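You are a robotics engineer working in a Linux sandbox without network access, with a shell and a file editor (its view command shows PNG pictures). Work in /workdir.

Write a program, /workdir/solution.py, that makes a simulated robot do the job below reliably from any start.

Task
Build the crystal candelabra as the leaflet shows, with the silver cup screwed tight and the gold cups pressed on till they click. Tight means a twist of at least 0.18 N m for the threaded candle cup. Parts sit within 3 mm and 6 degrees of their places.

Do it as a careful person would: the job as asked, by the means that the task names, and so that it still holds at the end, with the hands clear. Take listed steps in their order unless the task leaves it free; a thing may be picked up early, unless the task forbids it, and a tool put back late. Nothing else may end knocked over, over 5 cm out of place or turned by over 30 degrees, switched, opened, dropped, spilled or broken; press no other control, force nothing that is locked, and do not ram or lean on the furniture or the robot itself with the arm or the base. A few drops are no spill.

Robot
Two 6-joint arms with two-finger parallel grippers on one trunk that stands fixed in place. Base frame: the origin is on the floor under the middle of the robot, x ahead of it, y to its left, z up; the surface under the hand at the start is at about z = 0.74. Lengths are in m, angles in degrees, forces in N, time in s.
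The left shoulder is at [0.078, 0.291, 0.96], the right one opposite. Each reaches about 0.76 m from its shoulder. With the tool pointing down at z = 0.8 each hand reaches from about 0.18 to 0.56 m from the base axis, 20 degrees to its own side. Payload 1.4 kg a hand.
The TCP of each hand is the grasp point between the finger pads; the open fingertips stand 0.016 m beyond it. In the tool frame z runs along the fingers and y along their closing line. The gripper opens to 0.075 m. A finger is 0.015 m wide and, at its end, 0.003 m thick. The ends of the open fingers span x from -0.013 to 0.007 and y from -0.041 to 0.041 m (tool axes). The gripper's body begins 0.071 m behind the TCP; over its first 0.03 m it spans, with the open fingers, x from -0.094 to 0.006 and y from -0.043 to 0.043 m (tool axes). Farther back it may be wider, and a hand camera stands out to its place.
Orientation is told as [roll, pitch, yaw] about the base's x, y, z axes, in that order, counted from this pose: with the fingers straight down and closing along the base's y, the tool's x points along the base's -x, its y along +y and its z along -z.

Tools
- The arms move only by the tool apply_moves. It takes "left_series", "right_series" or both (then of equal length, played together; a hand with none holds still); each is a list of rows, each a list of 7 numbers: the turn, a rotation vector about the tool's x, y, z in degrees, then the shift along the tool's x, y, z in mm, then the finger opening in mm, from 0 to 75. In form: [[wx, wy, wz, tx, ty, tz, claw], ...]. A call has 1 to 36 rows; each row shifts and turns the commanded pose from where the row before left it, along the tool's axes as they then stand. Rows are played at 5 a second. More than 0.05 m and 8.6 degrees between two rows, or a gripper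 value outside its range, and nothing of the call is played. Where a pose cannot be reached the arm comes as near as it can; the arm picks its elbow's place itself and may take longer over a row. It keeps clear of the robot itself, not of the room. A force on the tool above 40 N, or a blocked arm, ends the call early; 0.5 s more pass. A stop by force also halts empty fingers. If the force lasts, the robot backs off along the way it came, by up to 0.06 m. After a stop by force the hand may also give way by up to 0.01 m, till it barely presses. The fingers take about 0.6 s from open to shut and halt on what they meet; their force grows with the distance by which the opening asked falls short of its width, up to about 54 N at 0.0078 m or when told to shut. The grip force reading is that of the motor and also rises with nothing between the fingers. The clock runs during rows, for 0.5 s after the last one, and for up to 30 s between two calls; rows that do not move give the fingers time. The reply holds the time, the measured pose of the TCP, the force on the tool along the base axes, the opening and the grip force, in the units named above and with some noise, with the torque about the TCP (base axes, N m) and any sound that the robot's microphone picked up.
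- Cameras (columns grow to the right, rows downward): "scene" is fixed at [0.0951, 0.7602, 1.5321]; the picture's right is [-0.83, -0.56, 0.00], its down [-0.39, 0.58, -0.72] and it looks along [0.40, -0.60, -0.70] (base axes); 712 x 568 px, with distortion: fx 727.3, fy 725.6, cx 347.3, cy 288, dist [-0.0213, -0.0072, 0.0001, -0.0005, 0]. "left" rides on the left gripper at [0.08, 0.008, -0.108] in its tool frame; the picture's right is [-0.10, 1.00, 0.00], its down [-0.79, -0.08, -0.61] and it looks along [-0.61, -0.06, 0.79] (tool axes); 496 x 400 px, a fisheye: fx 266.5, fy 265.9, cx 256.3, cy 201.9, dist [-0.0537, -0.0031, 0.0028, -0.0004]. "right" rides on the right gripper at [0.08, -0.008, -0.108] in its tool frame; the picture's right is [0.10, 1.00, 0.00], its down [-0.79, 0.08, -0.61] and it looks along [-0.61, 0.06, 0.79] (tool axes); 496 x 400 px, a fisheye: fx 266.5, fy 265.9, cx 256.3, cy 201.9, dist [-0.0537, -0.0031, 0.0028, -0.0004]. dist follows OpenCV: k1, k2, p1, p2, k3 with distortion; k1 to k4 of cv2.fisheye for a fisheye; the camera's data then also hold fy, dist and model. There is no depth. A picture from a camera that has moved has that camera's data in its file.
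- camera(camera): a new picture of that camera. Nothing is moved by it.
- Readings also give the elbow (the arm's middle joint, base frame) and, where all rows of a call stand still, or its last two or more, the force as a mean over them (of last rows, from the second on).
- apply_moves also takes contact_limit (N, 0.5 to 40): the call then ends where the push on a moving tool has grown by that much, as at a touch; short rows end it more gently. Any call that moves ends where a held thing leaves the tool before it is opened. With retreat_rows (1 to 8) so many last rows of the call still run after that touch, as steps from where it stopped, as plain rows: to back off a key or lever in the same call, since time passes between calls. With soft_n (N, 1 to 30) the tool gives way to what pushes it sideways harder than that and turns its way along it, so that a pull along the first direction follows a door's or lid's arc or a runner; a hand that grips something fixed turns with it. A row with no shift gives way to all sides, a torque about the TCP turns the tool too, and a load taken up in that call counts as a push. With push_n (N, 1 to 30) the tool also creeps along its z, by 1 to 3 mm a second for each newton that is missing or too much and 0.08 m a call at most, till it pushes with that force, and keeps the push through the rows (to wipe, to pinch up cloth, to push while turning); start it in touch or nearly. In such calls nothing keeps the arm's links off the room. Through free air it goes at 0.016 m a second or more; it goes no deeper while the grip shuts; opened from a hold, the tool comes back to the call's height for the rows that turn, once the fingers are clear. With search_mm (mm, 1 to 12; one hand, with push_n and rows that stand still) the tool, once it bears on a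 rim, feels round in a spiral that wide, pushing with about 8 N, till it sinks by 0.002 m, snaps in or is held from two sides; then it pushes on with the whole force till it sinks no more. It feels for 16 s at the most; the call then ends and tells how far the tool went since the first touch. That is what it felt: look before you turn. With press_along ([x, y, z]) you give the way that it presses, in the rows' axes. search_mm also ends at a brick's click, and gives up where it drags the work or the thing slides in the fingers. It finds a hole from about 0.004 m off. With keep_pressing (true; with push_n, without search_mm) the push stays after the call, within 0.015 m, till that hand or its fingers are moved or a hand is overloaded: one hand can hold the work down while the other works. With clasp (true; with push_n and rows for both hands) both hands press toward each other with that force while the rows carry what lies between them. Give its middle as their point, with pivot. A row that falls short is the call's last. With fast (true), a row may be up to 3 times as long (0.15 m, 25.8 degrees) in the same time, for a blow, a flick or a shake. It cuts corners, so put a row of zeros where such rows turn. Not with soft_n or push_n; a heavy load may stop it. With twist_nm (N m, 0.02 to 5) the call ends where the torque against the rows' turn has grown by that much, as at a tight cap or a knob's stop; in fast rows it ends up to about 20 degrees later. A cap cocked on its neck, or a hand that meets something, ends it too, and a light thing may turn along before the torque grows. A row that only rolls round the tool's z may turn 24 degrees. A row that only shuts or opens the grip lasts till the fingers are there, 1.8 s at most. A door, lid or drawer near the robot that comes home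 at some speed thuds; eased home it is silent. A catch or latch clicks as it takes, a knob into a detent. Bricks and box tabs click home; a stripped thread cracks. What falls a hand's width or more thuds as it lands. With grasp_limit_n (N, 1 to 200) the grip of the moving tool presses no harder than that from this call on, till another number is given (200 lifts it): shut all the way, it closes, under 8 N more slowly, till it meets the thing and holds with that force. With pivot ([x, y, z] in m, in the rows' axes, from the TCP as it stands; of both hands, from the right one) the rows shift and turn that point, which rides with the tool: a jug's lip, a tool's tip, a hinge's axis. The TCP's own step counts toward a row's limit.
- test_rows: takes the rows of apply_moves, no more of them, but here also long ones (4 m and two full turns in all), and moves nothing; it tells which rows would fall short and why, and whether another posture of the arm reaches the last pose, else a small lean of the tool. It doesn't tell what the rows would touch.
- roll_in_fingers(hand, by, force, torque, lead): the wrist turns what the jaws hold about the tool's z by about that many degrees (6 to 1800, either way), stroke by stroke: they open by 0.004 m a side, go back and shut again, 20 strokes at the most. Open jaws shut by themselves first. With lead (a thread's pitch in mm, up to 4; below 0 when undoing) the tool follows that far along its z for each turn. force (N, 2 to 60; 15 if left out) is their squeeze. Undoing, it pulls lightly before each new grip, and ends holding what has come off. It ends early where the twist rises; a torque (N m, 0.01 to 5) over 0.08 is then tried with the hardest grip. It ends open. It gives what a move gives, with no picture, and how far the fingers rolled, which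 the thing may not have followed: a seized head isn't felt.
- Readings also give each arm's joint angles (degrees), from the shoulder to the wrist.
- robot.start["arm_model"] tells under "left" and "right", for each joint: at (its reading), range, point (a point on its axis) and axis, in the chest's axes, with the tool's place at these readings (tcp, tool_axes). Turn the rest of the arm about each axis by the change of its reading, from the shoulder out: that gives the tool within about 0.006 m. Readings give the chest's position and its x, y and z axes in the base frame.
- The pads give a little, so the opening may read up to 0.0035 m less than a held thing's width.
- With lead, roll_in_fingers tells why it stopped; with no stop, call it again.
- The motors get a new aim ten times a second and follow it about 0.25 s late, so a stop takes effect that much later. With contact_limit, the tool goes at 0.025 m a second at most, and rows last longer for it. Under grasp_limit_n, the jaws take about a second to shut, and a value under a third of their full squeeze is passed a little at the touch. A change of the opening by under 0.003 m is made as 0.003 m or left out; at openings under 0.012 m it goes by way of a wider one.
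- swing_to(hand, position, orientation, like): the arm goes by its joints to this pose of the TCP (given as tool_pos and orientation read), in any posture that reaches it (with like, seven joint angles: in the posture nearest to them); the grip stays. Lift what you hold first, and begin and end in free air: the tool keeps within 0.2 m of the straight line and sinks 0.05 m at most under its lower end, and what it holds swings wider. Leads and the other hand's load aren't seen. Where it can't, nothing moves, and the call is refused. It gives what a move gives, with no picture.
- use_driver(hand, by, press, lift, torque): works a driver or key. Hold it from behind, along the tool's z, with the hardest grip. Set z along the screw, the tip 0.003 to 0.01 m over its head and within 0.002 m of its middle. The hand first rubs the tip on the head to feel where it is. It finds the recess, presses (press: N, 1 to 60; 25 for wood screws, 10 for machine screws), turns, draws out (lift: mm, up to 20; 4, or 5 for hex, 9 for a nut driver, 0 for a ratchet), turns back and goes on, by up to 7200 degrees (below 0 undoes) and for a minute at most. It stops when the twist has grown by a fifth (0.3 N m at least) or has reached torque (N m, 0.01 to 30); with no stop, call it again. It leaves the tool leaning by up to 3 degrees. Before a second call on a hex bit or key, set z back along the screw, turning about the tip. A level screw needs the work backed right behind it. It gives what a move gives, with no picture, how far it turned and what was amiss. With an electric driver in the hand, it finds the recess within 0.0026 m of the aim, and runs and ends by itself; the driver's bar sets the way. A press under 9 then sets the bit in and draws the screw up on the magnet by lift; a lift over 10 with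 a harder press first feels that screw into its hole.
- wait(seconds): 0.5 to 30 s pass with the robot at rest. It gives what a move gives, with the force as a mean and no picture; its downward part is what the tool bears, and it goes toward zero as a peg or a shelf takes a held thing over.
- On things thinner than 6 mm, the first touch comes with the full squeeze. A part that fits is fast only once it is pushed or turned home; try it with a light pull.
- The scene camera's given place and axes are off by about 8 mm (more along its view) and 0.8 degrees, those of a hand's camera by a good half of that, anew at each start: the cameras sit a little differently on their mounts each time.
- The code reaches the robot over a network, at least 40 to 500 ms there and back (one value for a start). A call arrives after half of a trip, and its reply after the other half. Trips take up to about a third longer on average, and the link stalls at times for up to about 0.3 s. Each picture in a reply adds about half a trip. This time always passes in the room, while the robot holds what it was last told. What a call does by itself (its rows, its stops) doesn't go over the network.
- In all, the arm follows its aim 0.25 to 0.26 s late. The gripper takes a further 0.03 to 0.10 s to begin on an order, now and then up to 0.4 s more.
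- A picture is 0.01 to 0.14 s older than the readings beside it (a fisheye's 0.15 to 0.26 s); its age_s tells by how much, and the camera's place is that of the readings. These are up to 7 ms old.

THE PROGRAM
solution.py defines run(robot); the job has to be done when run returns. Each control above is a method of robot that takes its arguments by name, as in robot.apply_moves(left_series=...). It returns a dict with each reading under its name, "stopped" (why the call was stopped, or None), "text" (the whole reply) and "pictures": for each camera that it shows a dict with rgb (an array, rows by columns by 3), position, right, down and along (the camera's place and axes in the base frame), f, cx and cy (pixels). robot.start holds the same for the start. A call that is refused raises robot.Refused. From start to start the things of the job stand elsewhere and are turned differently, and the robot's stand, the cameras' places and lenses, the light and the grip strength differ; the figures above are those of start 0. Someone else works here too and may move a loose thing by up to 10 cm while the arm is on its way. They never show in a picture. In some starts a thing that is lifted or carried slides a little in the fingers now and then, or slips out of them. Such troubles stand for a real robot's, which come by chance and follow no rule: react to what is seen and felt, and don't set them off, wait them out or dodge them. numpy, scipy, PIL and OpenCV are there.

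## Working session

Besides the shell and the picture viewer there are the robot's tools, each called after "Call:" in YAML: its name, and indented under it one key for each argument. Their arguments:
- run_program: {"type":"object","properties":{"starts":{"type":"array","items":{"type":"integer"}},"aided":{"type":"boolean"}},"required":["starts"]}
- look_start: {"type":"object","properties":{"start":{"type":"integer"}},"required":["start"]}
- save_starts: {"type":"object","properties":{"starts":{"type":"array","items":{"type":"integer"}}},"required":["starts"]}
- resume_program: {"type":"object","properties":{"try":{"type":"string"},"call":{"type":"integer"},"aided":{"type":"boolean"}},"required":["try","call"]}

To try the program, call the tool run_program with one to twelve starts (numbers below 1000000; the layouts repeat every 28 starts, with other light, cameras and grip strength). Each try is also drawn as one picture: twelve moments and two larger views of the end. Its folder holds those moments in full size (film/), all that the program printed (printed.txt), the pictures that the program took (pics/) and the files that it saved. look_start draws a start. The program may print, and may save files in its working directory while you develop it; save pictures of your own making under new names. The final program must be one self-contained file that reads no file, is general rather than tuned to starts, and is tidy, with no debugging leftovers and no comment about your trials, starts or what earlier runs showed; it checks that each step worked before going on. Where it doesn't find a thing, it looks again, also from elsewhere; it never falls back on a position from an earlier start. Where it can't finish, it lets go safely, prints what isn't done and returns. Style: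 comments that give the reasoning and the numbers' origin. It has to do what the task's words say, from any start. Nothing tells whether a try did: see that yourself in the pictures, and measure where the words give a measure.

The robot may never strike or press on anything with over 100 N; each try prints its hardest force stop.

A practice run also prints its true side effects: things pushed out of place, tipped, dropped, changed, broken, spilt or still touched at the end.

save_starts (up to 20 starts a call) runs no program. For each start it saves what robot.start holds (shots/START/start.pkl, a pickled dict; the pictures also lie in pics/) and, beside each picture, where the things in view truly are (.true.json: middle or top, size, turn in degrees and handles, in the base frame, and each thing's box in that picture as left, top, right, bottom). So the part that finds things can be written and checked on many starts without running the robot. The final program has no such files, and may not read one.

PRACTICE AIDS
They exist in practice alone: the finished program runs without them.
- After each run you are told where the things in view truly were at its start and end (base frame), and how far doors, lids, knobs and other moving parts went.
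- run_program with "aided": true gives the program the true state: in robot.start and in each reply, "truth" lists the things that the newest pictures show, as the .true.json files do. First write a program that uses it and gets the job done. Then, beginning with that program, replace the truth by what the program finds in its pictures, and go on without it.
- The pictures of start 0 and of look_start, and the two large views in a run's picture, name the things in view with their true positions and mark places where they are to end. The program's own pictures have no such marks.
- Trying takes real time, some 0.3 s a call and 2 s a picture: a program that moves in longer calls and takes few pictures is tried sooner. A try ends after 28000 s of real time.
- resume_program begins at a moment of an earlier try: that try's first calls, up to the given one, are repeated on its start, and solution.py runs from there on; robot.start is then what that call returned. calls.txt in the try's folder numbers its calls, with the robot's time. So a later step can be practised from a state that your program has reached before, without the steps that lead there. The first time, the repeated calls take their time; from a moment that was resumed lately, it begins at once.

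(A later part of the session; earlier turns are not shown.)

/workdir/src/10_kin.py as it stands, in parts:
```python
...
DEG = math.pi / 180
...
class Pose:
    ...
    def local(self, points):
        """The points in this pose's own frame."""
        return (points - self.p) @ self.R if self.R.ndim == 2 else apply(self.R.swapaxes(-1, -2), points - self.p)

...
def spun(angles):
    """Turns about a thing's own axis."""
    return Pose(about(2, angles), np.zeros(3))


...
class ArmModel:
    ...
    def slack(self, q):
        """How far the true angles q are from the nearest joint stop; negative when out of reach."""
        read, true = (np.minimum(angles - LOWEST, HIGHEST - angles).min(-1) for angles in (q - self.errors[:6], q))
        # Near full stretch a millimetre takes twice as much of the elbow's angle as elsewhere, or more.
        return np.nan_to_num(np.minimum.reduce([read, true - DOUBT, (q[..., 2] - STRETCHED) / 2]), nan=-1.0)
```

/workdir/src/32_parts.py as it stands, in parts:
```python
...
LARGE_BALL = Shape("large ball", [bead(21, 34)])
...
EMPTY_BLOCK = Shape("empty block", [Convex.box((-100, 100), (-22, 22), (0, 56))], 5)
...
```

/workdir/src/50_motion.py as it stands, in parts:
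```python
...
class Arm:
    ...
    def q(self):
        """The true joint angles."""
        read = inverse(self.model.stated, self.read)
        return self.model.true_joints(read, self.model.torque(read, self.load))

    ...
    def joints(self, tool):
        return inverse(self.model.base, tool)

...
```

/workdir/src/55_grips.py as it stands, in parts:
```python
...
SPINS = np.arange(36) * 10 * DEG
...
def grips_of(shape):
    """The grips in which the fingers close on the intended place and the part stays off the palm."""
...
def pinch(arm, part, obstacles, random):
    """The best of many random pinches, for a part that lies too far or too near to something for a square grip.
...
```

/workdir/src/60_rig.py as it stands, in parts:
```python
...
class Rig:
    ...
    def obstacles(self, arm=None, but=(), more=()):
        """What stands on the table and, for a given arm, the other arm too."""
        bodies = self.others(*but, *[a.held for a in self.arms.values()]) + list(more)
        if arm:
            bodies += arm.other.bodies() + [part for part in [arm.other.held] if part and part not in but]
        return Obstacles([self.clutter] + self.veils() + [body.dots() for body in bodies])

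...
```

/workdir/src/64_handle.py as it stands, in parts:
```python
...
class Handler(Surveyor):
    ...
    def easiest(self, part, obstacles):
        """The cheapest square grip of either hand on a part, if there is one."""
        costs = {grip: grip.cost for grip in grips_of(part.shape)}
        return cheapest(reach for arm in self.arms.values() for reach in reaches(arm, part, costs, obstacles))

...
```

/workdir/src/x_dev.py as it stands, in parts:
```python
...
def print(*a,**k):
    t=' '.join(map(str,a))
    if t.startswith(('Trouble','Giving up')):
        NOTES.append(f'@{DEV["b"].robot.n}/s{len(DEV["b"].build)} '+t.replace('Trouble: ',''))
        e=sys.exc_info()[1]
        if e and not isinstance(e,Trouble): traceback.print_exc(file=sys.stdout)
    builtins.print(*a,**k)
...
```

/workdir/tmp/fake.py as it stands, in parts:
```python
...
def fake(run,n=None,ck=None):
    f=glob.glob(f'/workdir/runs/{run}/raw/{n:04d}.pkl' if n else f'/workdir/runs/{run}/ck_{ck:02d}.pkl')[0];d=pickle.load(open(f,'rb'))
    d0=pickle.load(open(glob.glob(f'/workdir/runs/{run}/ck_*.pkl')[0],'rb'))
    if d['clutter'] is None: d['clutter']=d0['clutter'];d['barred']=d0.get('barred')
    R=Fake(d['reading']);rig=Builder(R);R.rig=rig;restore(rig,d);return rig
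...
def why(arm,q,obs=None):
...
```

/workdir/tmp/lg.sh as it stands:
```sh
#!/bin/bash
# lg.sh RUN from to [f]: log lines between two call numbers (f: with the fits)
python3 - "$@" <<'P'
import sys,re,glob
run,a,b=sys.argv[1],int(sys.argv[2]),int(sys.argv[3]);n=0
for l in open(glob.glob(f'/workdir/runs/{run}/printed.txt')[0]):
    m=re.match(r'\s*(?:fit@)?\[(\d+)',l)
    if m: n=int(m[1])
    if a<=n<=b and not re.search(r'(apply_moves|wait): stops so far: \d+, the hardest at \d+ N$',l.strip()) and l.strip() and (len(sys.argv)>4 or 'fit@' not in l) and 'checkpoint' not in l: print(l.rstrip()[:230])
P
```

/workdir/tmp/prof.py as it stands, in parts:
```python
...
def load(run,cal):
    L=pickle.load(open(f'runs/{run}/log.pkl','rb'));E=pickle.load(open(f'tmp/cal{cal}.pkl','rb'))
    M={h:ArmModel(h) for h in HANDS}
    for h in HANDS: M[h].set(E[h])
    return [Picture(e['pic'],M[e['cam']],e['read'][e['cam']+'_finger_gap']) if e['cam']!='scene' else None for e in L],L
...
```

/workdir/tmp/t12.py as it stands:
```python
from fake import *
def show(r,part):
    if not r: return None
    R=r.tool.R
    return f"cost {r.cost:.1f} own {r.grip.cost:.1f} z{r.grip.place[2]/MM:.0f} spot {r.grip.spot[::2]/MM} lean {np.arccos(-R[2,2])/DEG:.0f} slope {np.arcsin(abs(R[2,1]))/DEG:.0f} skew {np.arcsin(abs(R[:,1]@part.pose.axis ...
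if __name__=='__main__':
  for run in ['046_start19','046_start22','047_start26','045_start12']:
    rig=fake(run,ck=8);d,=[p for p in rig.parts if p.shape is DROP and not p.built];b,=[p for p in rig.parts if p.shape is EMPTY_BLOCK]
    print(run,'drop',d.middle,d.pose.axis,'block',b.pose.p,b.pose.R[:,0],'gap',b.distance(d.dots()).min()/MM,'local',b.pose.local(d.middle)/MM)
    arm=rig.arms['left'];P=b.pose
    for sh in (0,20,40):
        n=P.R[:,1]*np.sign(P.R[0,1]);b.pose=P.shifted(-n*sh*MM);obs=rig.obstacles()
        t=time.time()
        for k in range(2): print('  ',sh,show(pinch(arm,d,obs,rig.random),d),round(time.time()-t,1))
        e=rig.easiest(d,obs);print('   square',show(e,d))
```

Call:
run_program:
  starts: [30,31,32,33,34,35,36,37]

```text
start 30: the program ran to its end; ended at 1696 s after 933 calls; force stops 0; side effects: none; picture: runs/050_start30/film.png
truly, at the start (base frame, m): candelabra foot middle [0.499, 0.034, 0.825], turned -89.0 degrees; large crystal ball middle [0.477, 0.41, 0.757], turned 70.0 degrees; spacer ring middle [0.605, 0.095, 0.747], turned -36.0 degrees; large crystal ball middle [0.41, 0.486, 0.757], turned 16.0 degrees; cross arm middle [0.316, 0.297, 0.761], turned 104.0 degrees; small crystal ball middle [0.604, 0.0, 0.755], turned 9.0 degrees; drip dish middle [0.464, -0.134, 0.746], turned 164.0 degrees; drip dish middle [0.35, -0.269, 0.746], turned 104.0 degrees; drip dish middle [0.322, 0.036, 0.746], turned 151.0 degrees; taper candle middle [0.565, -0.178, 0.798], turned -90.0 degrees; taper candle middle [0.565, -0.24, 0.798], turned -90.0 degrees; taper candle middle [0.565, -0.302, 0.798], turned -90.0 degrees; crystal drop middle [0.679, 0.487, 0.746], turned 9.0 degrees; crystal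 drop middle [0.453, 0.221, 0.746], turned 155.0 degrees; crystal drop middle [0.565, 0.156, 0.746], turned -126.0 degrees; crystal drop middle [0.497, 0.309, 0.746], turned 135.0 degrees
truly, at the end (base frame, m): candelabra foot middle [0.314, -0.009, 0.825], turned -71.0 degrees; large crystal ball middle [0.314, -0.009, 0.783], turned -1.0 degrees; spacer ring middle [0.314, -0.009, 0.807], turned -59.0 degrees; large crystal ball middle [0.314, -0.009, 0.831], turned -65.0 degrees; cross arm middle [0.314, -0.009, 0.869], turned 91.0 degrees; small crystal ball middle [0.314, -0.009, 0.879], turned 27.0 degrees; drip dish middle [0.314, -0.009, 0.9], turned -170.0 degrees; drip dish middle [0.313, 0.111, 0.882], turned 153.0 degrees; drip dish middle [0.316, -0.128, 0.882], turned 135.0 degrees; taper candle middle [0.315, -0.129, 0.947], turned -70.0 degrees; taper candle middle [0.313, 0.111, 0.947], turned -30.0 degrees; taper candle middle [0.315, -0.009, 0.971], turned -39.0 degrees; crystal drop middle [0.253, -0.01, 0.841], turned 24.0 degrees; crystal drop middle [0.374, -0.008, 0.841], turned 74.0 degrees; crystal drop middle [0.316, -0.068, 0.841], turned -65.0 degrees; threaded candle cup middle [0.314, -0.009, 0.919], turned -160.0 degrees
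0.]
[929] locate candle 0.53 [ 0.14  0.39 -1.08] 0.2
   fit@[923, 924] foot s=0.37 n=2429 d=[ 0.05 -0.25 -0.19] r=[0. 0. 0.]; cross arm s=0.42 n=2609 d=[-0.22 -0.07 -0.22] r=[ 0.04 -0.29 -0.01]
   fit@[923, 924] candle s=0.46 n=720 d=[-0.49 -1.21 -0.48] r=[-0.38 -0.18  0.  ]; gold cup s=0.46 n=286 d=[ 0.01  0.53 -0.09] r=[0. 0. 0.]
[929] locate candle 0.46 [-0.32 -2.1  -0.39] 0.6
The candelabra is built.
                                                                                                                                                                                                                                                                                                                                                                                                                                                                                                                                                                                                                                                                                                                                                                                                                                                                                                                                                                                                                                                                                                                                                                                                                                                                                                                                                                                                                                                                                                                                                                                                                                                                                                                                                                                                                                                                                                                                                                                                                                                                        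        
END steps 19 calls 933 t 1696.1 cpu 195 
@563/s11 the drip dish is no longer where it was.

start 31: the program ran to its end; ended at 1493 s after 968 calls; force stops 0; side effects: none; picture: runs/050_start31/film.png
truly, at the start (base frame, m): candelabra foot middle [0.536, 0.137, 0.825], turned 96.0 degrees; large crystal ball middle [0.619, 0.374, 0.757], turned 0.0 degrees; spacer ring middle [0.467, -0.06, 0.747], turned -99.0 degrees; large crystal ball middle [0.447, 0.292, 0.757], turned -43.0 degrees; cross arm middle [0.314, 0.305, 0.761], turned -96.0 degrees; small crystal ball middle [0.652, 0.462, 0.755], turned -165.0 degrees; drip dish middle [0.36, -0.111, 0.746], turned 100.0 degrees; drip dish middle [0.358, -0.198, 0.746], turned 17.0 degrees; drip dish middle [0.563, -0.019, 0.746], turned -77.0 degrees; taper candle middle [0.511, -0.13, 0.798], turned -92.0 degrees; taper candle middle [0.509, -0.192, 0.798], turned -92.0 degrees; taper candle middle [0.507, -0.254, 0.798], turned -92.0 degrees; crystal drop middle [0.599, 0.437, 0.746], turned -45.0 degrees; crystal drop middle [0.61, 0.307, 0.746], turned -58.0 degrees; crystal drop middle [0.463, 0.401, 0.746], turned -4.0 degrees; crystal drop middle [0.5, 0.442, 0.746], turned 167.0 degrees
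truly, at the end (base frame, m): candelabra foot middle [0.397, 0.126, 0.825], turned 69.0 degrees; large crystal ball middle [0.397, 0.126, 0.831], turned -29.0 degrees; spacer ring middle [0.397, 0.125, 0.807], turned -80.0 degrees; large crystal ball middle [0.397, 0.126, 0.783], turned -72.0 degrees; cross arm middle [0.396, 0.126, 0.869], turned -91.0 degrees; small crystal ball middle [0.396, 0.126, 0.879], turned 176.0 degrees; drip dish middle [0.394, 0.006, 0.882], turned 115.0 degrees; drip dish middle [0.399, 0.245, 0.882], turned 66.0 degrees; drip dish middle [0.397, 0.125, 0.9], turned -58.0 degrees; taper candle middle [0.399, 0.246, 0.947], turned -79.0 degrees; taper candle middle [0.393, 0.005, 0.947], turned -60.0 degrees; taper candle middle [0.397, 0.126, 0.971], turned -38.0 degrees; crystal drop middle [0.395, 0.065, 0.841], turned -169.0 degrees; crystal drop middle [0.397, 0.185, 0.841], turned -31.0 degrees; crystal drop middle [0.456, 0.123, 0.841], turned 143.0 degrees; crystal drop middle [0.336, 0.126, 0.841], turned 54.0 degrees
.68] 1.1
   fit@[963, 964] foot s=0.41 n=2779 d=[-0.08  0.05 -0.32] r=[0. 0. 0.]; cross arm s=0.47 n=3864 d=[-0.58 -0.2  -0.58] r=[-0.11  0.02  0.02]
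   fit@[963, 964] candle s=0.43 n=719 d=[-1.02 -0.81 -1.27] r=[ 0.1  -0.38  0.  ]; gold cup s=0.57 n=431 d=[-0.07  0.51  0.28] r=[0. 0. 0.]
[964] locate candle 0.43 [-0.6  -1.23 -1.54] 0.4
The candelabra is built.
                                                                                                                                                                                                                                                                                                                                                                                                                                                                                                                                                                                                                                                                                                                                                                                                                                                                                                                                                                                                                                                                                                                                                                                                                                                                                                                                                                                                                                                                                                                                                                                                                                                                                                                                                                                                                                                                                                                                                                                                                                                                                
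END steps 19 calls 968 t 1492.7 cpu 233 
@170/s0 something tall has been moved.
@662/s13 the silver cup slipped out of the right hand.

start 32: the program ran to its end; ended at 1698 s after 1092 calls; force stops 0; side effects: none; picture: runs/050_start32/film.png
truly, at the start (base frame, m): candelabra foot middle [0.366, -0.279, 0.825], turned 167.0 degrees; large crystal ball middle [0.568, 0.563, 0.757], turned -99.0 degrees; spacer ring middle [0.607, 0.362, 0.747], turned -150.0 degrees; large crystal ball middle [0.668, 0.451, 0.757], turned -7.0 degrees; cross arm middle [0.361, 0.326, 0.761], turned -93.0 degrees; small crystal ball middle [0.346, 0.503, 0.755], turned -156.0 degrees; drip dish middle [0.359, 0.081, 0.746], turned -15.0 degrees; drip dish middle [0.213, 0.189, 0.746], turned 133.0 degrees; drip dish middle [0.262, -0.146, 0.746], turned -154.0 degrees; taper candle middle [0.453, -0.019, 0.798], turned -82.0 degrees; taper candle middle [0.462, -0.08, 0.798], turned -82.0 degrees; taper candle middle [0.471, -0.142, 0.798], turned -82.0 degrees; crystal drop middle [0.41, 0.541, 0.746], turned 16.0 degrees; crystal drop middle [0.486, 0.071, 0.746], turned 49.0 degrees; crystal drop middle [0.628, 0.255, 0.746], turned 175.0 degrees; crystal drop middle [0.592, 0.149, 0.746], turned 0.0 degrees
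truly, at the end (base frame, m): candelabra foot middle [0.326, 0.112, 0.825], turned -152.0 degrees; large crystal ball middle [0.326, 0.112, 0.783], turned -179.0 degrees; spacer ring middle [0.326, 0.112, 0.807], turned 172.0 degrees; large crystal ball middle [0.325, 0.112, 0.831], turned -27.0 degrees; cross arm middle [0.325, 0.111, 0.869], turned -88.0 degrees; small crystal ball middle [0.326, 0.112, 0.879], turned 126.0 degrees; drip dish middle [0.325, 0.111, 0.9], turned -54.0 degrees; drip dish middle [0.321, 0.231, 0.882], turned 76.0 degrees; drip dish middle [0.329, -0.008, 0.882], turned -115.0 degrees; taper candle middle [0.329, -0.009, 0.947], turned -73.0 degrees; taper candle middle [0.322, 0.231, 0.947], turned -49.0 degrees; taper candle middle [0.326, 0.111, 0.971], turned -41.0 degrees; crystal drop middle [0.385, 0.112, 0.841], turned 79.0 degrees; crystal drop middle [0.324, 0.17, 0.841], turned -8.0 degrees; crystal drop middle [0.327, 0.051, 0.841], turned -22.0 degrees; crystal drop middle [0.264, 0.109, 0.841], turned -36.0 degrees
 0.4
   fit@[1087, 1088] foot s=0.39 n=2520 d=[0.56 0.13 0.04] r=[0. 0. 0.]; cross arm s=0.39 n=3469 d=[-0.12  0.02 -0.08] r=[0.04 0.19 0.01]
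   fit@[1087, 1088] candle s=0.51 n=613 d=[-1.11 -1.18 -0.48] r=[ 0.93 -0.58  0.  ]; gold cup s=0.56 n=537 d=[0.28 0.35 0.08] r=[0. 0. 0.]
[1088] locate candle 0.51 [-0.85 -0.66 -0.56] 1.0
The candelabra is built.
                                                                                                                                                                                                                                                                                                                                                                                                                                                                                                                                                                                                                                                                                                                                                                                                                                                                                                                                                                                                                                                                                                                                                                                                                                                                                                                                                                                                                                                                                                                                                                                                                                                                                                                                                                                                                                                                                                                                                                                                                                                                                
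END steps 19 calls 1092 t 1698.1 cpu 229 
@227/s0 the foot slipped out of the right hand.
@693/s10 the drip dish slipped out of the left hand.

start 33: the program ran to its end; ended at 1600 s after 931 calls; force stops 0; side effects: none; picture: runs/050_start33/film.png
truly, at the start (base frame, m): candelabra foot middle [0.525, -0.055, 0.825], turned 91.0 degrees; large crystal ball middle [0.279, 0.397, 0.757], turned 115.0 degrees; spacer ring middle [0.495, 0.084, 0.747], turned 176.0 degrees; large crystal ball middle [0.458, 0.155, 0.757], turned 0.0 degrees; cross arm middle [0.305, 0.152, 0.761], turned -77.0 degrees; small crystal ball middle [0.59, 0.487, 0.755], turned -88.0 degrees; drip dish middle [0.569, 0.114, 0.746], turned -114.0 degrees; drip dish middle [0.276, -0.168, 0.746], turned -24.0 degrees; drip dish middle [0.394, -0.306, 0.746], turned 66.0 degrees; taper candle middle [0.53, -0.216, 0.798], turned -83.0 degrees; taper candle middle [0.538, -0.278, 0.798], turned -83.0 degrees; taper candle middle [0.545, -0.339, 0.798], turned -83.0 degrees; crystal drop middle [0.45, 0.231, 0.746], turned 156.0 degrees; crystal drop middle [0.492, 0.321, 0.746], turned -163.0 degrees; crystal drop middle [0.445, 0.434, 0.746], turned 162.0 degrees; threaded candle cup middle [0.411, -0.128, 0.754], turned -120.0 degrees
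truly, at the end (base frame, m): candelabra foot middle [0.37, -0.071, 0.825], turned 108.0 degrees; large crystal ball middle [0.37, -0.072, 0.831], turned 3.0 degrees; spacer ring middle [0.371, -0.071, 0.807], turned 157.0 degrees; large crystal ball middle [0.37, -0.071, 0.783], turned -31.0 degrees; cross arm middle [0.37, -0.071, 0.869], turned -90.0 degrees; small crystal ball middle [0.37, -0.072, 0.879], turned -158.0 degrees; drip dish middle [0.371, -0.071, 0.9], turned -144.0 degrees; drip dish middle [0.37, -0.192, 0.882], turned -64.0 degrees; drip dish middle [0.37, 0.048, 0.882], turned 116.0 degrees; taper candle middle [0.37, 0.049, 0.947], turned -41.0 degrees; taper candle middle [0.37, -0.072, 0.971], turned -51.0 degrees; taper candle middle [0.37, -0.192, 0.947], turned -59.0 degrees; crystal drop middle [0.37, -0.01, 0.841], turned 71.0 degrees; crystal drop middle [0.37, -0.13, 0.841], turned 102.0 degrees; crystal drop middle [0.43, -0.071, 0.841], turned 12.0 degrees; crystal drop middle [0.31, -0.072, 0.841], turned -39.0 degrees
gold cup s=0.45 n=95 d=[ 0.44 -0.26  0.34] r=[0. 0. 0.]
[927] locate candle 0.62 [-0.35  0.42 -0.34] 0.3
   fit@[926, 927] foot s=0.40 n=2271 d=[-0.45  0.19 -0.13] r=[0. 0. 0.]; cross arm s=0.38 n=2816 d=[-0.67  0.06 -0.17] r=[ 0.05 -0.03 -0.06]
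   fit@[926, 927] candle s=0.44 n=729 d=[-1.09 -1.8  -0.51] r=[ 0.23 -0.11  0.  ]; gold cup s=0.52 n=298 d=[0.29 0.56 0.14] r=[0. 0. 0.]
[927] locate candle 0.44 [-1.28 -2.15 -0.66] 0.3
The candelabra is built.
                                                                                                                                                                                                                                                                                                                                                                                                                                                                                                                                                                                                                                                                                                                                                                                                                                                                                                                                                                                                                                                                                                                                                                                                                                                                                                                                                                                                                                                                                                                                                                                                                                                                                                                                                                                                                                                                                                                                                                                                                                                                                
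END steps 19 calls 931 t 1600.3 cpu 204

start 34: the program ran to its end; ended at 1549 s after 899 calls; force stops 0; side effects: none; picture: runs/050_start34/film.png
truly, at the start (base frame, m): candelabra foot middle [0.41, 0.09, 0.825], turned -90.0 degrees; large crystal ball middle [0.591, 0.443, 0.757], turned -154.0 degrees; spacer ring middle [0.558, -0.015, 0.747], turned 102.0 degrees; large crystal ball middle [0.274, 0.179, 0.757], turned -116.0 degrees; cross arm middle [0.246, 0.363, 0.761], turned -92.0 degrees; small crystal ball middle [0.535, 0.063, 0.755], turned -161.0 degrees; drip dish middle [0.314, -0.053, 0.746], turned -137.0 degrees; drip dish middle [0.451, -0.021, 0.746], turned -87.0 degrees; drip dish middle [0.262, -0.286, 0.746], turned 59.0 degrees; taper candle middle [0.463, -0.106, 0.798], turned -83.0 degrees; taper candle middle [0.471, -0.167, 0.798], turned -83.0 degrees; taper candle middle [0.478, -0.229, 0.798], turned -83.0 degrees; crystal drop middle [0.395, 0.254, 0.746], turned 9.0 degrees; crystal drop middle [0.538, 0.347, 0.746], turned 41.0 degrees; crystal drop middle [0.376, 0.345, 0.746], turned 18.0 degrees; crystal drop middle [0.508, 0.201, 0.746], turned 112.0 degrees
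truly, at the end (base frame, m): candelabra foot middle [0.322, 0.076, 0.825], turned -66.0 degrees; large crystal ball middle [0.322, 0.076, 0.831], turned -175.0 degrees; spacer ring middle [0.322, 0.076, 0.807], turned 103.0 degrees; large crystal ball middle [0.323, 0.076, 0.783], turned -135.0 degrees; cross arm middle [0.322, 0.077, 0.869], turned -89.0 degrees; small crystal ball middle [0.322, 0.076, 0.879], turned 179.0 degrees; drip dish middle [0.323, 0.076, 0.9], turned -113.0 degrees; drip dish middle [0.324, -0.043, 0.882], turned -66.0 degrees; drip dish middle [0.32, 0.198, 0.882], turned 117.0 degrees; taper candle middle [0.323, -0.044, 0.947], turned -70.0 degrees; taper candle middle [0.321, 0.197, 0.947], turned -41.0 degrees; taper candle middle [0.323, 0.077, 0.971], turned -40.0 degrees; crystal drop middle [0.321, 0.138, 0.841], turned 35.0 degrees; crystal drop middle [0.262, 0.077, 0.841], turned -44.0 degrees; crystal drop middle [0.381, 0.077, 0.841], turned 75.0 degrees; threaded candle cup middle [0.322, 0.076, 0.919], turned -168.0 degrees
 cup s=0.46 n=117 d=[ 0.47 -0.16  0.16] r=[0. 0. 0.]
[895] locate candle 0.58 [ 0.58 -1.2   0.21] 2.3
   fit@[894, 895] foot s=0.41 n=2649 d=[ 0.11 -0.46  0.01] r=[0. 0. 0.]; cross arm s=0.42 n=3405 d=[-0.5   0.49 -0.14] r=[-0.08 -0.23  0.08]
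   fit@[894, 895] candle s=0.54 n=722 d=[-0.51 -1.53 -1.06] r=[ 0.41 -0.26  0.  ]; gold cup s=0.54 n=362 d=[ 0.26  0.47 -0.07] r=[0. 0. 0.]
[895] locate candle 0.54 [-0.53 -1.62 -0.99] 0.6
The candelabra is built.
                                                                                                                                                                                                                                                                                                                                                                                                                                                                                                                                                                                                                                                                                                                                                                                                                                                                                                                                                                                                                                                                                                                                                                                                                                                                                                                                                                                                                                                                                                                                                                                                                                                                                                                                                                                                                                                                                                                                                                                                                                                                                
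END steps 19 calls 899 t 1548.5 cpu 215

start 35: the program ran to its end; ended at 1566 s after 875 calls; force stops 0; side effects: none; picture: runs/050_start35/film.png
truly, at the start (base frame, m): candelabra foot middle [0.455, 0.094, 0.825], turned -91.0 degrees; large crystal ball middle [0.429, 0.567, 0.757], turned 108.0 degrees; spacer ring middle [0.506, 0.209, 0.747], turned -80.0 degrees; large crystal ball middle [0.707, 0.346, 0.757], turned 171.0 degrees; cross arm middle [0.303, 0.362, 0.761], turned -85.0 degrees; small crystal ball middle [0.638, 0.351, 0.755], turned -159.0 degrees; drip dish middle [0.238, -0.109, 0.746], turned 93.0 degrees; drip dish middle [0.382, -0.23, 0.746], turned -85.0 degrees; drip dish middle [0.276, -0.292, 0.746], turned -70.0 degrees; taper candle middle [0.584, -0.142, 0.798], turned -87.0 degrees; taper candle middle [0.587, -0.204, 0.798], turned -87.0 degrees; taper candle middle [0.59, -0.266, 0.798], turned -87.0 degrees; crystal drop middle [0.457, 0.392, 0.746], turned 131.0 degrees; crystal drop middle [0.429, 0.468, 0.746], turned -172.0 degrees; crystal drop middle [0.588, 0.203, 0.746], turned -146.0 degrees; crystal drop middle [0.326, 0.11, 0.746], turned 67.0 degrees
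truly, at the end (base frame, m): candelabra foot middle [0.421, 0.151, 0.825], turned -71.0 degrees; large crystal ball middle [0.421, 0.151, 0.783], turned 49.0 degrees; spacer ring middle [0.421, 0.151, 0.807], turned -89.0 degrees; large crystal ball middle [0.421, 0.151, 0.831], turned -167.0 degrees; cross arm middle [0.421, 0.152, 0.869], turned -91.0 degrees; small crystal ball middle [0.421, 0.151, 0.879], turned 170.0 degrees; drip dish middle [0.419, 0.032, 0.882], turned -176.0 degrees; drip dish middle [0.42, 0.152, 0.9], turned -47.0 degrees; drip dish middle [0.422, 0.271, 0.882], turned 0.0 degrees; taper candle middle [0.422, 0.272, 0.947], turned -64.0 degrees; taper candle middle [0.419, 0.031, 0.947], turned -51.0 degrees; taper candle middle [0.421, 0.151, 0.971], turned -39.0 degrees; crystal drop middle [0.422, 0.211, 0.841], turned 84.0 degrees; crystal drop middle [0.48, 0.151, 0.841], turned 76.0 degrees; crystal drop middle [0.36, 0.153, 0.841], turned 142.0 degrees; crystal drop middle [0.42, 0.092, 0.841], turned -134.0 degrees
gold cup s=0.45 n=465 d=[ 0.37 -0.23  0.15] r=[0. 0. 0.]
[871] locate candle 0.55 [-0.18  0.78 -0.2 ] 0.2
   fit@[870, 871] foot s=0.35 n=2795 d=[-0.01 -0.22 -0.68] r=[0. 0. 0.]; cross arm s=0.34 n=4428 d=[-0.49  0.52 -0.53] r=[ 0.21  0.11 -0.01]
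   fit@[870, 871] candle s=0.50 n=189 d=[ 0.2   0.68 -0.59] r=[0.61 0.   0.  ]; gold cup s=0.55 n=353 d=[-0.5  -0.11 -0.07] r=[0. 0. 0.]
[871] locate candle 0.5 [ 0.7   1.36 -0.51] 0.8
The candelabra is built.
                                                                                                                                                                                                                                                                                                                                                                                                                                                                                                                                                                                                                                                                                                                                                                                                                                                                                                                                                                                                                                                                                                                                                                                                                                                                                                                                                                                                                                                                                                                                                                                                                                                                                                                                                                                                                                                                                                                                                                                                                                                                                
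END steps 19 calls 875 t 1566.2 cpu 186

start 36: the program ran to its end; ended at 1387 s after 958 calls; force stops 0; side effects: none; picture: runs/050_start36/film.png
truly, at the start (base frame, m): candelabra foot middle [0.466, -0.003, 0.825], turned -86.0 degrees; large crystal ball middle [0.67, 0.268, 0.757], turned -123.0 degrees; spacer ring middle [0.346, -0.205, 0.747], turned 101.0 degrees; large crystal ball middle [0.362, -0.137, 0.757], turned -98.0 degrees; cross arm middle [0.378, 0.324, 0.761], turned 84.0 degrees; small crystal ball middle [0.332, 0.126, 0.755], turned 129.0 degrees; drip dish middle [0.258, -0.092, 0.746], turned -110.0 degrees; drip dish middle [0.512, -0.129, 0.746], turned -96.0 degrees; drip dish middle [0.334, -0.452, 0.746], turned 106.0 degrees; taper candle middle [0.535, -0.232, 0.798], turned -103.0 degrees; taper candle middle [0.521, -0.293, 0.798], turned -103.0 degrees; taper candle middle [0.507, -0.353, 0.798], turned -103.0 degrees; crystal drop middle [0.638, 0.368, 0.746], turned 58.0 degrees; crystal drop middle [0.336, 0.053, 0.746], turned -74.0 degrees; crystal drop middle [0.6, 0.107, 0.746], turned -70.0 degrees; crystal drop middle [0.587, 0.192, 0.746], turned 33.0 degrees
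truly, at the end (base frame, m): candelabra foot middle [0.409, 0.111, 0.825], turned -66.0 degrees; large crystal ball middle [0.409, 0.111, 0.831], turned -151.0 degrees; spacer ring middle [0.408, 0.111, 0.807], turned 131.0 degrees; large crystal ball middle [0.409, 0.111, 0.783], turned -79.0 degrees; cross arm middle [0.409, 0.111, 0.869], turned 87.0 degrees; small crystal ball middle [0.409, 0.11, 0.879], turned 76.0 degrees; drip dish middle [0.415, 0.231, 0.882], turned -30.0 degrees; drip dish middle [0.409, 0.11, 0.9], turned -66.0 degrees; drip dish middle [0.401, -0.009, 0.882], turned 176.0 degrees; taper candle middle [0.402, -0.009, 0.947], turned -69.0 degrees; taper candle middle [0.416, 0.231, 0.947], turned -39.0 degrees; taper candle middle [0.409, 0.111, 0.971], turned -40.0 degrees; crystal drop middle [0.411, 0.171, 0.841], turned 111.0 degrees; crystal drop middle [0.467, 0.108, 0.841], turned 179.0 degrees; crystal drop middle [0.405, 0.051, 0.841], turned 128.0 degrees; crystal drop middle [0.348, 0.115, 0.841], turned 3.0 degrees
.15] r=[0. 0. 0.]
[955] locate candle 0.55 [ 0.47 -0.1  -0.14] 0.5
   fit@[954, 955] foot s=0.40 n=2100 d=[-0.07 -0.43 -0.01] r=[0. 0. 0.]; cross arm s=0.44 n=3396 d=[-0.51 -0.2  -0.11] r=[-0.16  0.   -0.15]
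   fit@[954, 955] candle s=0.61 n=427 d=[-0.6  -1.44 -0.4 ] r=[ 0.51 -0.5   0.  ]; gold cup s=0.57 n=309 d=[0.34 0.29 0.07] r=[0. 0. 0.]
[955] locate candle 0.61 [-0.48 -1.25 -0.47] 0.6
The candelabra is built.
                                                                                                                                                                                                                                                                                                                                                                                                                                                                                                                                                                                                                                                                                                                                                                                                                                                                                                                                                                                                                                                                                                                                                                                                                                                                                                                                                                                                                                                                                                                                                                                                                                                                                                                                                                                                                                                                                                                                                                                                                                                                                
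END steps 19 calls 958 t 1387.2 cpu 191 
@724/s13 out of reach of the left arm.

start 37: the program ran to its end; ended at 1413 s after 934 calls; force stops 0; side effects: none; picture: runs/050_start37/film.png
truly, at the start (base frame, m): candelabra foot middle [0.4, -0.113, 0.825], turned 88.0 degrees; large crystal ball middle [0.776, 0.164, 0.757], turned -175.0 degrees; spacer ring middle [0.563, 0.027, 0.747], turned 115.0 degrees; large crystal ball middle [0.481, 0.134, 0.757], turned 89.0 degrees; cross arm middle [0.352, 0.157, 0.761], turned 96.0 degrees; small crystal ball middle [0.662, 0.271, 0.755], turned -143.0 degrees; drip dish middle [0.605, -0.166, 0.746], turned -106.0 degrees; drip dish middle [0.446, -0.451, 0.746], turned 178.0 degrees; drip dish middle [0.468, -0.277, 0.746], turned -45.0 degrees; taper candle middle [0.576, -0.287, 0.798], turned -90.0 degrees; taper candle middle [0.576, -0.349, 0.798], turned -90.0 degrees; taper candle middle [0.577, -0.411, 0.798], turned -90.0 degrees; crystal drop middle [0.501, 0.28, 0.746], turned -169.0 degrees; crystal drop middle [0.479, 0.387, 0.746], turned 135.0 degrees; crystal drop middle [0.55, 0.208, 0.746], turned -160.0 degrees; crystal drop middle [0.649, -0.093, 0.746], turned 136.0 degrees
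truly, at the end (base frame, m): candelabra foot middle [0.381, -0.069, 0.825], turned 106.0 degrees; large crystal ball middle [0.381, -0.069, 0.831], turned 168.0 degrees; spacer ring middle [0.38, -0.068, 0.807], turned 94.0 degrees; large crystal ball middle [0.38, -0.068, 0.783], turned 54.0 degrees; cross arm middle [0.38, -0.069, 0.869], turned 89.0 degrees; small crystal ball middle [0.38, -0.069, 0.879], turned 166.0 degrees; drip dish middle [0.378, -0.189, 0.882], turned -95.0 degrees; drip dish middle [0.38, -0.069, 0.9], turned -122.0 degrees; drip dish middle [0.381, 0.051, 0.882], turned 3.0 degrees; taper candle middle [0.381, -0.069, 0.971], turned -49.0 degrees; taper candle middle [0.382, 0.05, 0.947], turned -46.0 degrees; taper candle middle [0.379, -0.189, 0.947], turned -59.0 degrees; crystal drop middle [0.44, -0.069, 0.841], turned 45.0 degrees; crystal drop middle [0.381, -0.009, 0.841], turned 54.0 degrees; crystal drop middle [0.319, -0.068, 0.841], turned -58.0 degrees; crystal drop middle [0.379, -0.128, 0.841], turned 24.0 degrees
 n=3478 d=[-0.36 -0.    0.06] r=[ 0.16 -0.1   0.02]
   fit@[929, 930] candle s=0.62 n=306 d=[ 0.47  0.44 -0.17] r=[-0.61  0.49  0.  ]; gold cup s=0.63 n=408 d=[-0.11  0.04  0.01] r=[0. 0. 0.]
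[930] locate candle 0.62 [ 0.13 -0.16 -0.18] 0.6
The candelabra is built.
                                                                                                                                                                                                                                                                                                                                                                                                                                                                                                                                                                                                                                                                                                                                                                                                                                                                                                                                                                                                                                                                                                                                                                                                                                                                                                                                                                                                                                                                                                                                                                                                                                                                                                                                                                                                                                                                                                                                                                                                                                                                                
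END steps 19 calls 934 t 1413.1 cpu 209 
@204/s3 no hand can get hold of the large ball.
@206/s3 no hand can get hold of the large ball.
@208/s3 no hand can get hold of the large ball.
@210/s3 no hand can get hold of the large ball.
```

```bash
sort -k2 -n /tmp/mem.log | tail -2
```

```text
11:29:36 2622 1362
11:29:57 2625 1359
```

```bash
cd /workdir; pkill -f "sleep 20"; tmp/lg.sh 050_start37 117 262 | cut -c1-200 | head -90; python3 - <<'E'
import json,glob
for s in (9,):
    f=glob.glob(f'/workdir/shots/{s}/**/*scene*.true.json',recursive=True)[0]
    d=json.load(open(f));print(str(d)[:1500])
E
```

```text
[117] regain empty block [0.59 0.2  0.76] [0. 0. 1.] 0.8
[117] regain candle block [ 0.58 -0.35  0.75] [0. 0. 1.] 0.74
[117] regain foot [ 0.4  -0.11  0.82] [0. 0. 1.] 0.71
[117] regain cross arm [0.35 0.16 0.76] [0. 0. 1.] 0.58
[117] regain drip dish [ 0.44 -0.45  0.75] [0. 0. 1.] 0.59
[117] regain spacer ring [0.56 0.03 0.75] [0. 0. 1.] 0.57
[117] regain drip dish [ 0.61 -0.17  0.75] [0. 0. 1.] 0.54
[117] regain drip dish [ 0.47 -0.28  0.75] [0. 0. 1.] 0.5
[117] regain small ball [0.67 0.27 0.76] [0. 0. 1.] 0.43
[117] regain large ball [0.48 0.13 0.76] [0. 0. 1.] 0.45
[117] regain gold cup [ 0.33 -0.25  0.75] [-0.15 -0.99  0.  ] 0.39
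[117] regain silver cup [ 0.59 -0.05  0.76] [-0.91 -0.42  0.  ] 0.38
[117] regain drop [0.5  0.28 0.75] [-0.17  0.98  0.1 ] 0.35
[117] regain drop [0.48 0.39 0.75] [0.72 0.69 0.1 ] 0.34
[117] regain large ball [0.78 0.16 0.76] [0. 0. 1.] 0.38
[117] regain drop [ 0.65 -0.1   0.75] [0.7  0.71 0.1 ] 0.31
[117] regain gold cup [ 0.65 -0.37  0.75] [ 0.79 -0.61  0.  ] 0.32
[117] regain drop [0.55 0.21 0.75] [-0.36  0.93  0.1 ] 0.28
##### 0 foot
found empt0.63 cand0.82 cand0.56 cand0.59 cand0.58 foot0.60 cros0.58 drip0.59 spac0.57 drip0.54 drip0.52 smal0.42 larg0.45 gold0.39 silv0.38 drop0.35 drop0.34 larg0.38 drop0.30 gold0.32 drop0.27 lost 
[117] TAKE foot at [ 0.4  -0.11] right cost 0.0 pitch 36 z138 spot [-2.  1.] lean 36 lift 0.0
[126] closed True 7.5 lag [ 0.59  2.04 -0.07]
[129] SETDOWN foot
[135] set down [ 0.36 -0.09  0.89]
##### 1 large ball
[137] TAKE large ball at [0.48 0.13] left cost 0.2 pitch 30 z17 spot [0. 6.] lean 30 lift 0.0
[147] closed True 39.6 lag [-0.55 -0.62 -0.34]
[153] line_up left [-0.  0.  0.]
[161] lined [-0.1  -0.1   5.61] tilt 0.3
[162] lower 8.6 short -0.1 lag [-0.34  0.28 -1.7 ] z 166.8
[163] lower 4.9 short -0.5 lag [-0.58 -0.18 -1.21] z 161.4
[164] lower 40.0 short 0.7 lag [-0.79  0.36 -1.84] z 122.0
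[165] lower 35.4 short -0.2 lag [-0.96  0.33 -1.61] z 86.3
[170] locate large ball 0.5 [ 0.14 -0.21  0.62] 0.5
##### 2 spacer ring
[170] TAKE spacer ring at [0.56 0.03] left cost 0.7 pitch 30 z8 spot [ 3.  11.5] lean 30 lift 0.0
[182] closed True 26.0 lag [-0.11 -0.75  0.68]
[187] line_up left [-0.  0.  0.]
[195] lined [ 0.3  -0.41  4.61] tilt 0.0
[196] lower 7.6 short 0.5 lag [ 0.27 -1.7   0.21] z 167.8
[197] lower 5.5 short 1.4 lag [-0.49 -1.95 -1.2 ] z 163.8
[198] lower 40.0 short 0.2 lag [-0.78 -1.02 -1.41] z 123.9
[199] lower 33.3 short -0.1 lag [-0.53 -0.31 -1.31] z 90.6
[204] locate spacer ring 0.5 [-0.16 -0.16  1.09] 0.3
##### 3 large ball
Trouble: no hand can get hold of the large ball.
[204] RECOVER 1
Trouble: no hand can get hold of the large ball.
[206] RECOVER False
Trouble: no hand can get hold of the large ball.
[208] RECOVER 1
Trouble: no hand can get hold of the large ball.
[210] RECOVER False
[212] TAKE large ball at [0.78 0.16] left cost 10.7 pitch None z21 spot [ 3.73 13.9 ] lean 62 lift 0.0
[221] closed True 38.4 lag [-0.72  0.78 -3.16]
[222] SETDOWN large ball
[228] set down [0.4  0.23 0.78]
[228] LOOKNEAR [0.44 0.24 0.76] ['large ball']
[238] regain large ball [0.44 0.24 0.76] [0. 0. 1.] 0.53
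[238] still lost []
[238] TAKE large ball at [0.44 0.24] left cost 0.2 pitch 30 z17 spot [0. 6.] lean 30 lift 0.0
[247] closed True 39.8 lag [-0.64  1.3  -0.86]
[252] line_up left [-0.  0.  0.]
[260] lined [0.52 0.19 5.06] tilt 0.2
[261] lower 8.1 short 1.5 lag [-0.19 -1.21 -0.91] z 168.5
[262] lower 6.5 short 0.6 lag [ 0.34 -0.47 -1.47] z 162.5
{'time_s': 0.0, 'things': [{'name': 'candelabra foot', 'centre': [0.4, -0.113, 0.825], 'size': [0.132, 0.132, 0.17], 'yaw': 88.0, 'tilt': 0, 'foot_top_z': [0.74, 0.91], 'box': [317, 285, 389, 370]}, {'name': 'large crystal ball', 'centre': [0.776, 0.164, 0.757], 'size': [0.042, 0.04, 0.034], 'yaw': -175.0, 'tilt': 0, 'foot_top_z': [0.74, 0.774], 'box': [469, 188, 487, 205]}, {'name': 'spacer ring', 'centre': [0.563, 0.027, 0.747], 'size': [0.028, 0.027, 0.014], 'yaw': 115.0, 'tilt': 0, 'foot_top_z': [0.74, 0.754], 'box': [403, 258, 417, 271]}, {'name': 'large crystal ball', 'centre': [0.481, 0.134, 0.757], 'size': [0.042, 0.04, 0.034], 'yaw': 89.0, 'tilt': 0, 'foot_top_z': [0.74, 0.774], 'box': [348, 222, 368, 242]}, {'name': 'cross arm', 'centre': [0.352, 0.157, 0.761], 'size': [0.266, 0.141, 0.042], 'yaw': 96.0, 'tilt': 0, 'foot_top_z': [0.74, 0.782], 'box': [265, 190, 328, 288]}, {'name': 'small crystal ball', 'centre': [0.662, 0.271, 0.755], 'size': [0.036, 0.034, 0.03], 'yaw': -143.0, 'tilt': 0, 'foot_top_z': [0.74, 0.77], 'box': [408, 168, 423, 184]}, {'name': 'drip dish', 'centre': [0.605, -0.166, 0.746], 'size': [0.054, 0.054, 0.012], 'yaw': -106.0, 'tilt': 0, 'foot_top_z': [0.74, 0.752], 'box': [451, 323, 481, 351]}, {'name': 'drip dish', 'centre': [0.446, -0.451, 0.746], 'size': [0.054, 0.054, 0.012], 'yaw': 178.0, 'tilt': 0, 'foot_top_z': [0.74, 0.752], 'box': [426, 522, 451, 534]}, {'name': 'drip dish', 'centre': [0.468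, -0.277, 0.746], 'size': [0.054, 0.054, 0.01
```

```bash
cd /workdir; tmp/lg.sh 050_start36 640 760 | cut -c1-200 | head -60
```

```text
[647] closed True 27.6 lag [-0.59  0.62 -0.83]
[650] HANDOVER
[658] closed True 27.6 lag [ 0.92  0.3  -1.71]
[667] line_up left [-0.  0.  0.]
[675] lined [0.46 0.36 3.79] tilt 0.2
[676] lower 6.8 short -0.7 lag [ 1.46 -0.62 -0.34] z 166.7
[677] lower 1.8 short 0.1 lag [ 1.22 -0.83 -0.44] z 165.0
[682] locate silver cup 0.4 [ 0.27  0.79 -0.01] 0.2
   [713] apply_moves: stopped in row 29 (left hand): the torque grew by the amount asked; the commanded pose is now the measured one
Trouble: out of reach of the left arm.
[724] RECOVER 1
   [735] apply_moves: stopped in row 3 (left hand): the torque grew by the amount asked; the commanded pose is now the measured one
[749] locate silver cup 0.48 [0.1  0.57 0.77] 0.2
##### 14 gold cup
[749] TAKE gold cup at [ 0.34 -0.07] right cost 0.6 pitch 138 z25 spot [1.  9.5] lean 48 lift 0.0
[758] closed True 27.6 lag [-0.96 -0.42 -0.93]
```

```bash
cd /workdir/tmp; export OMP_NUM_THREADS=1 OPENBLAS_NUM_THREADS=1; ls -d ../runs/*start9; grep -h "TAKE large" ../runs/*start9/printed.txt; cat > m2.py <<'E'
from fake import *
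from t12 import show
rig=fake('050_start37',ck=3);b,=[p for p in rig.parts if p.shape is LARGE_BALL and not p.built];arm=rig.arms['left']
blk,=[p for p in rig.parts if p.shape is EMPTY_BLOCK];print(b.middle,blk.pose.p,blk.pose.R[:,0],blk.pose.local(b.middle),arm.model.errors[:6]/DEG)
obs=rig.obstacles()
for g in grips_of(LARGE_BALL):
    if g.cost not in(0,0.3,1.2) or not 45<g.pitch<100: continue
    tools=b.pose@spun(SPINS)@g.tool;q=arm.joints(tools);sl=arm.model.slack(q);k=np.argmax(sl)
    if sl[k]>-.5: print(g.pitch,g.spot*1e3,'slack',round(sl[k]/DEG,1),(q[k]/DEG).round(),why(arm,q[k]))
print(show(rig.easiest(b,obs),b))
for k in range(3): print(show(pinch(arm,b,obs,rig.random),b))
E
python3 m2.py; rm -f a.png; python3 - <<'E'
import cv2
im=cv2.imread('/workdir/runs/050_start37/film.png');print(im.shape)
import glob;print(sorted(glob.glob('/workdir/runs/050_start37/film/*'))[:3])
im=cv2.imread(sorted(glob.glob('/workdir/runs/050_start37/film/*'))[0]);cv2.imwrite('/workdir/tmp/a.png',im);print(im.shape)
E
```

```text
../runs/030_start9
../runs/031_start9
../runs/039_start9
[95] TAKE large ball at [0.48 0.13] left cost 0.2 pitch 30 z17 spot [0. 6.] lean 30 lift 0.0
[149] TAKE large ball at [0.78 0.16] left cost 5.2 pitch None z21 spot [ 0.02 13.94] lean 61 lift 3.0
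[174] TAKE large ball at [0.45 0.24] left cost 0.2 pitch 30 z17 spot [0. 6.] lean 30 lift 0.0
[0.78 0.16 0.76] [0.59 0.2  0.74] [-0.08  1.    0.  ] [-0.06 -0.18  0.02] [-0.35  0.07 -0.   -1.29  0.44  1.85]
66 [-2.  0.  1.] slack 0.1 [-11.  93. -66.  -2.   1.  -1.] ([(-33.2, 'camera', 'table'), (-1.9, 'finger', 'large ball'), (-1.9, 'finger', 'large ball')], 'slack', 0.1)
66 [1.  0.  9.5] slack 5.8 [-11.  87. -54.  -8.   1.  -1.] ([(-27.0, 'camera', 'table'), (-2.0, 'finger', 'large ball'), (-2.0, 'finger', 'large ball')], 'slack', 5.8)
66 [ 3.  0. 13.] slack 7.3 [-11.  85. -51.  -9.   1.  -1.] ([(-23.7, 'camera', 'table'), (-1.9, 'finger', 'large ball'), (-1.9, 'finger', 'large ball')], 'slack', 7.3)
72 [-2.  0.  1.] slack 7.2 [-11.  89. -52. -18.   1.  -0.] ([(-47.6, 'camera', 'table'), (-1.9, 'finger', 'large ball'), (-1.9, 'finger', 'large ball')], 'slack', 7.2)
72 [1.  0.  9.5] slack 10.8 [-11.  85. -44. -21.   1.  -0.] ([(-42.1, 'camera', 'table'), (-2.0, 'finger', 'large ball'), (-2.0, 'finger', 'large ball')], 'slack', 10.8)
72 [ 3.  0. 13.] slack 12.1 [-11.  83. -42. -22.   1.  -0.] ([(-39.1, 'camera', 'table'), (-1.9, 'finger', 'large ball'), (-1.9, 'finger', 'large ball')], 'slack', 12.1)
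78 [-2.  0.  1.] slack 10.0 [-11.  89. -46. -30.   1.  -0.] ([(-61.3, 'camera', 'table'), (-1.9, 'finger', 'large ball'), (-1.9, 'finger', 'large ball')], 'slack', 10.0)
78 [1.  0.  9.5] slack 13.3 [-11.  86. -39. -33.   1.  -0.] ([(-56.6, 'camera', 'table'), (-2.0, 'finger', 'large ball'), (-2.0, 'finger', 'large ball')], 'slack', 13.3)
78 [ 3.  0. 13.] slack 14.5 [-11.  84. -37. -34.   1.  -0.] ([(-53.9, 'camera', 'table'), (-1.9, 'finger', 'large ball'), (-1.9, 'finger', 'large ball')], 'slack', 14.5)
84 [-2.  0.  1.] slack 10.9 [-11.  91. -44. -40.   1.  -0.] ([(-74.1, 'camera', 'table'), (-14.0, 'wrist', 'empty block'), (-10.4, 'palm', 'empty block')], 'slack', 10.9)
84 [1.  0.  9.5] slack 14.1 [-11.  88. -38. -43.   1.  -0.] ([(-70.3, 'camera', 'table'), (-11.0, 'wrist', 'empty block'), (-7.4, 'palm', 'empty block')], 'slack', 14.1)
84 [ 3.  0. 13.] slack 15.4 [-11.  86. -35. -44.   1.  -0.] ([(-67.9, 'camera', 'table'), (-9.2, 'wrist', 'empty block'), (-5.4, 'palm', 'empty block')], 'slack', 15.4)
90 [-2.  0.  1.] slack 10.1 [-11.  95. -46. -48.   1.  -0.] ([(-86.0, 'camera', 'table'), (-31.0, 'wrist', 'empty block'), (-28.0, 'palm', 'empty block')], 'slack', 10.1)
90 [1.  0.  9.5] slack 13.5 [-11.  92. -39. -51.   1.  -0.] ([(-83.0, 'camera', 'table'), (-28.0, 'wrist', 'empty block'), (-25.0, 'palm', 'empty block')], 'slack', 13.5)
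90 [ 3.  0. 13.] slack 14.8 [-11.  90. -36. -53.   1.  -0.] ([(-81.0, 'camera', 'table'), (-26.0, 'wrist', 'empty block'), (-23.0, 'palm', 'empty block')], 'slack', 14.8)
96 [-2.  0.  1.] slack 7.4 [-11. 100. -51. -54.   1.  -0.] ([(-99.5, 'camera', 'table'), (-35.9, 'wrist', 'empty block'), (-29.2, 'palm', 'empty block')], 'slack', 7.4)
96 [1.  0.  9.5] slack 11.3 [-11.  97. -43. -58.   1.  -0.] ([(-97.5, 'camera', 'table'), (-35.9, 'wrist', 'empty block'), (-29.4, 'palm', 'empty block')], 'slack', 11.3)
96 [ 3.  0. 13.] slack 12.8 [-11.  95. -40. -60.   1.  -0.] ([(-95.8, 'camera', 'table'), (-36.0, 'wrist', 'empty block'), (-29.0, 'palm', 'empty block')], 'slack', 12.8)
None
cost 9.0 own 6.4 z18 spot [ 2.09 13.78] lean 62 slope 32 skew 32 open 54 lift 3.8
None
None
(1000, 1280, 3)
['/workdir/runs/050_start37/film/00_0s.png', '/workdir/runs/050_start37/film/01_37s.png', '/workdir/runs/050_start37/film/02_85s.png']
(400, 640, 3)
```

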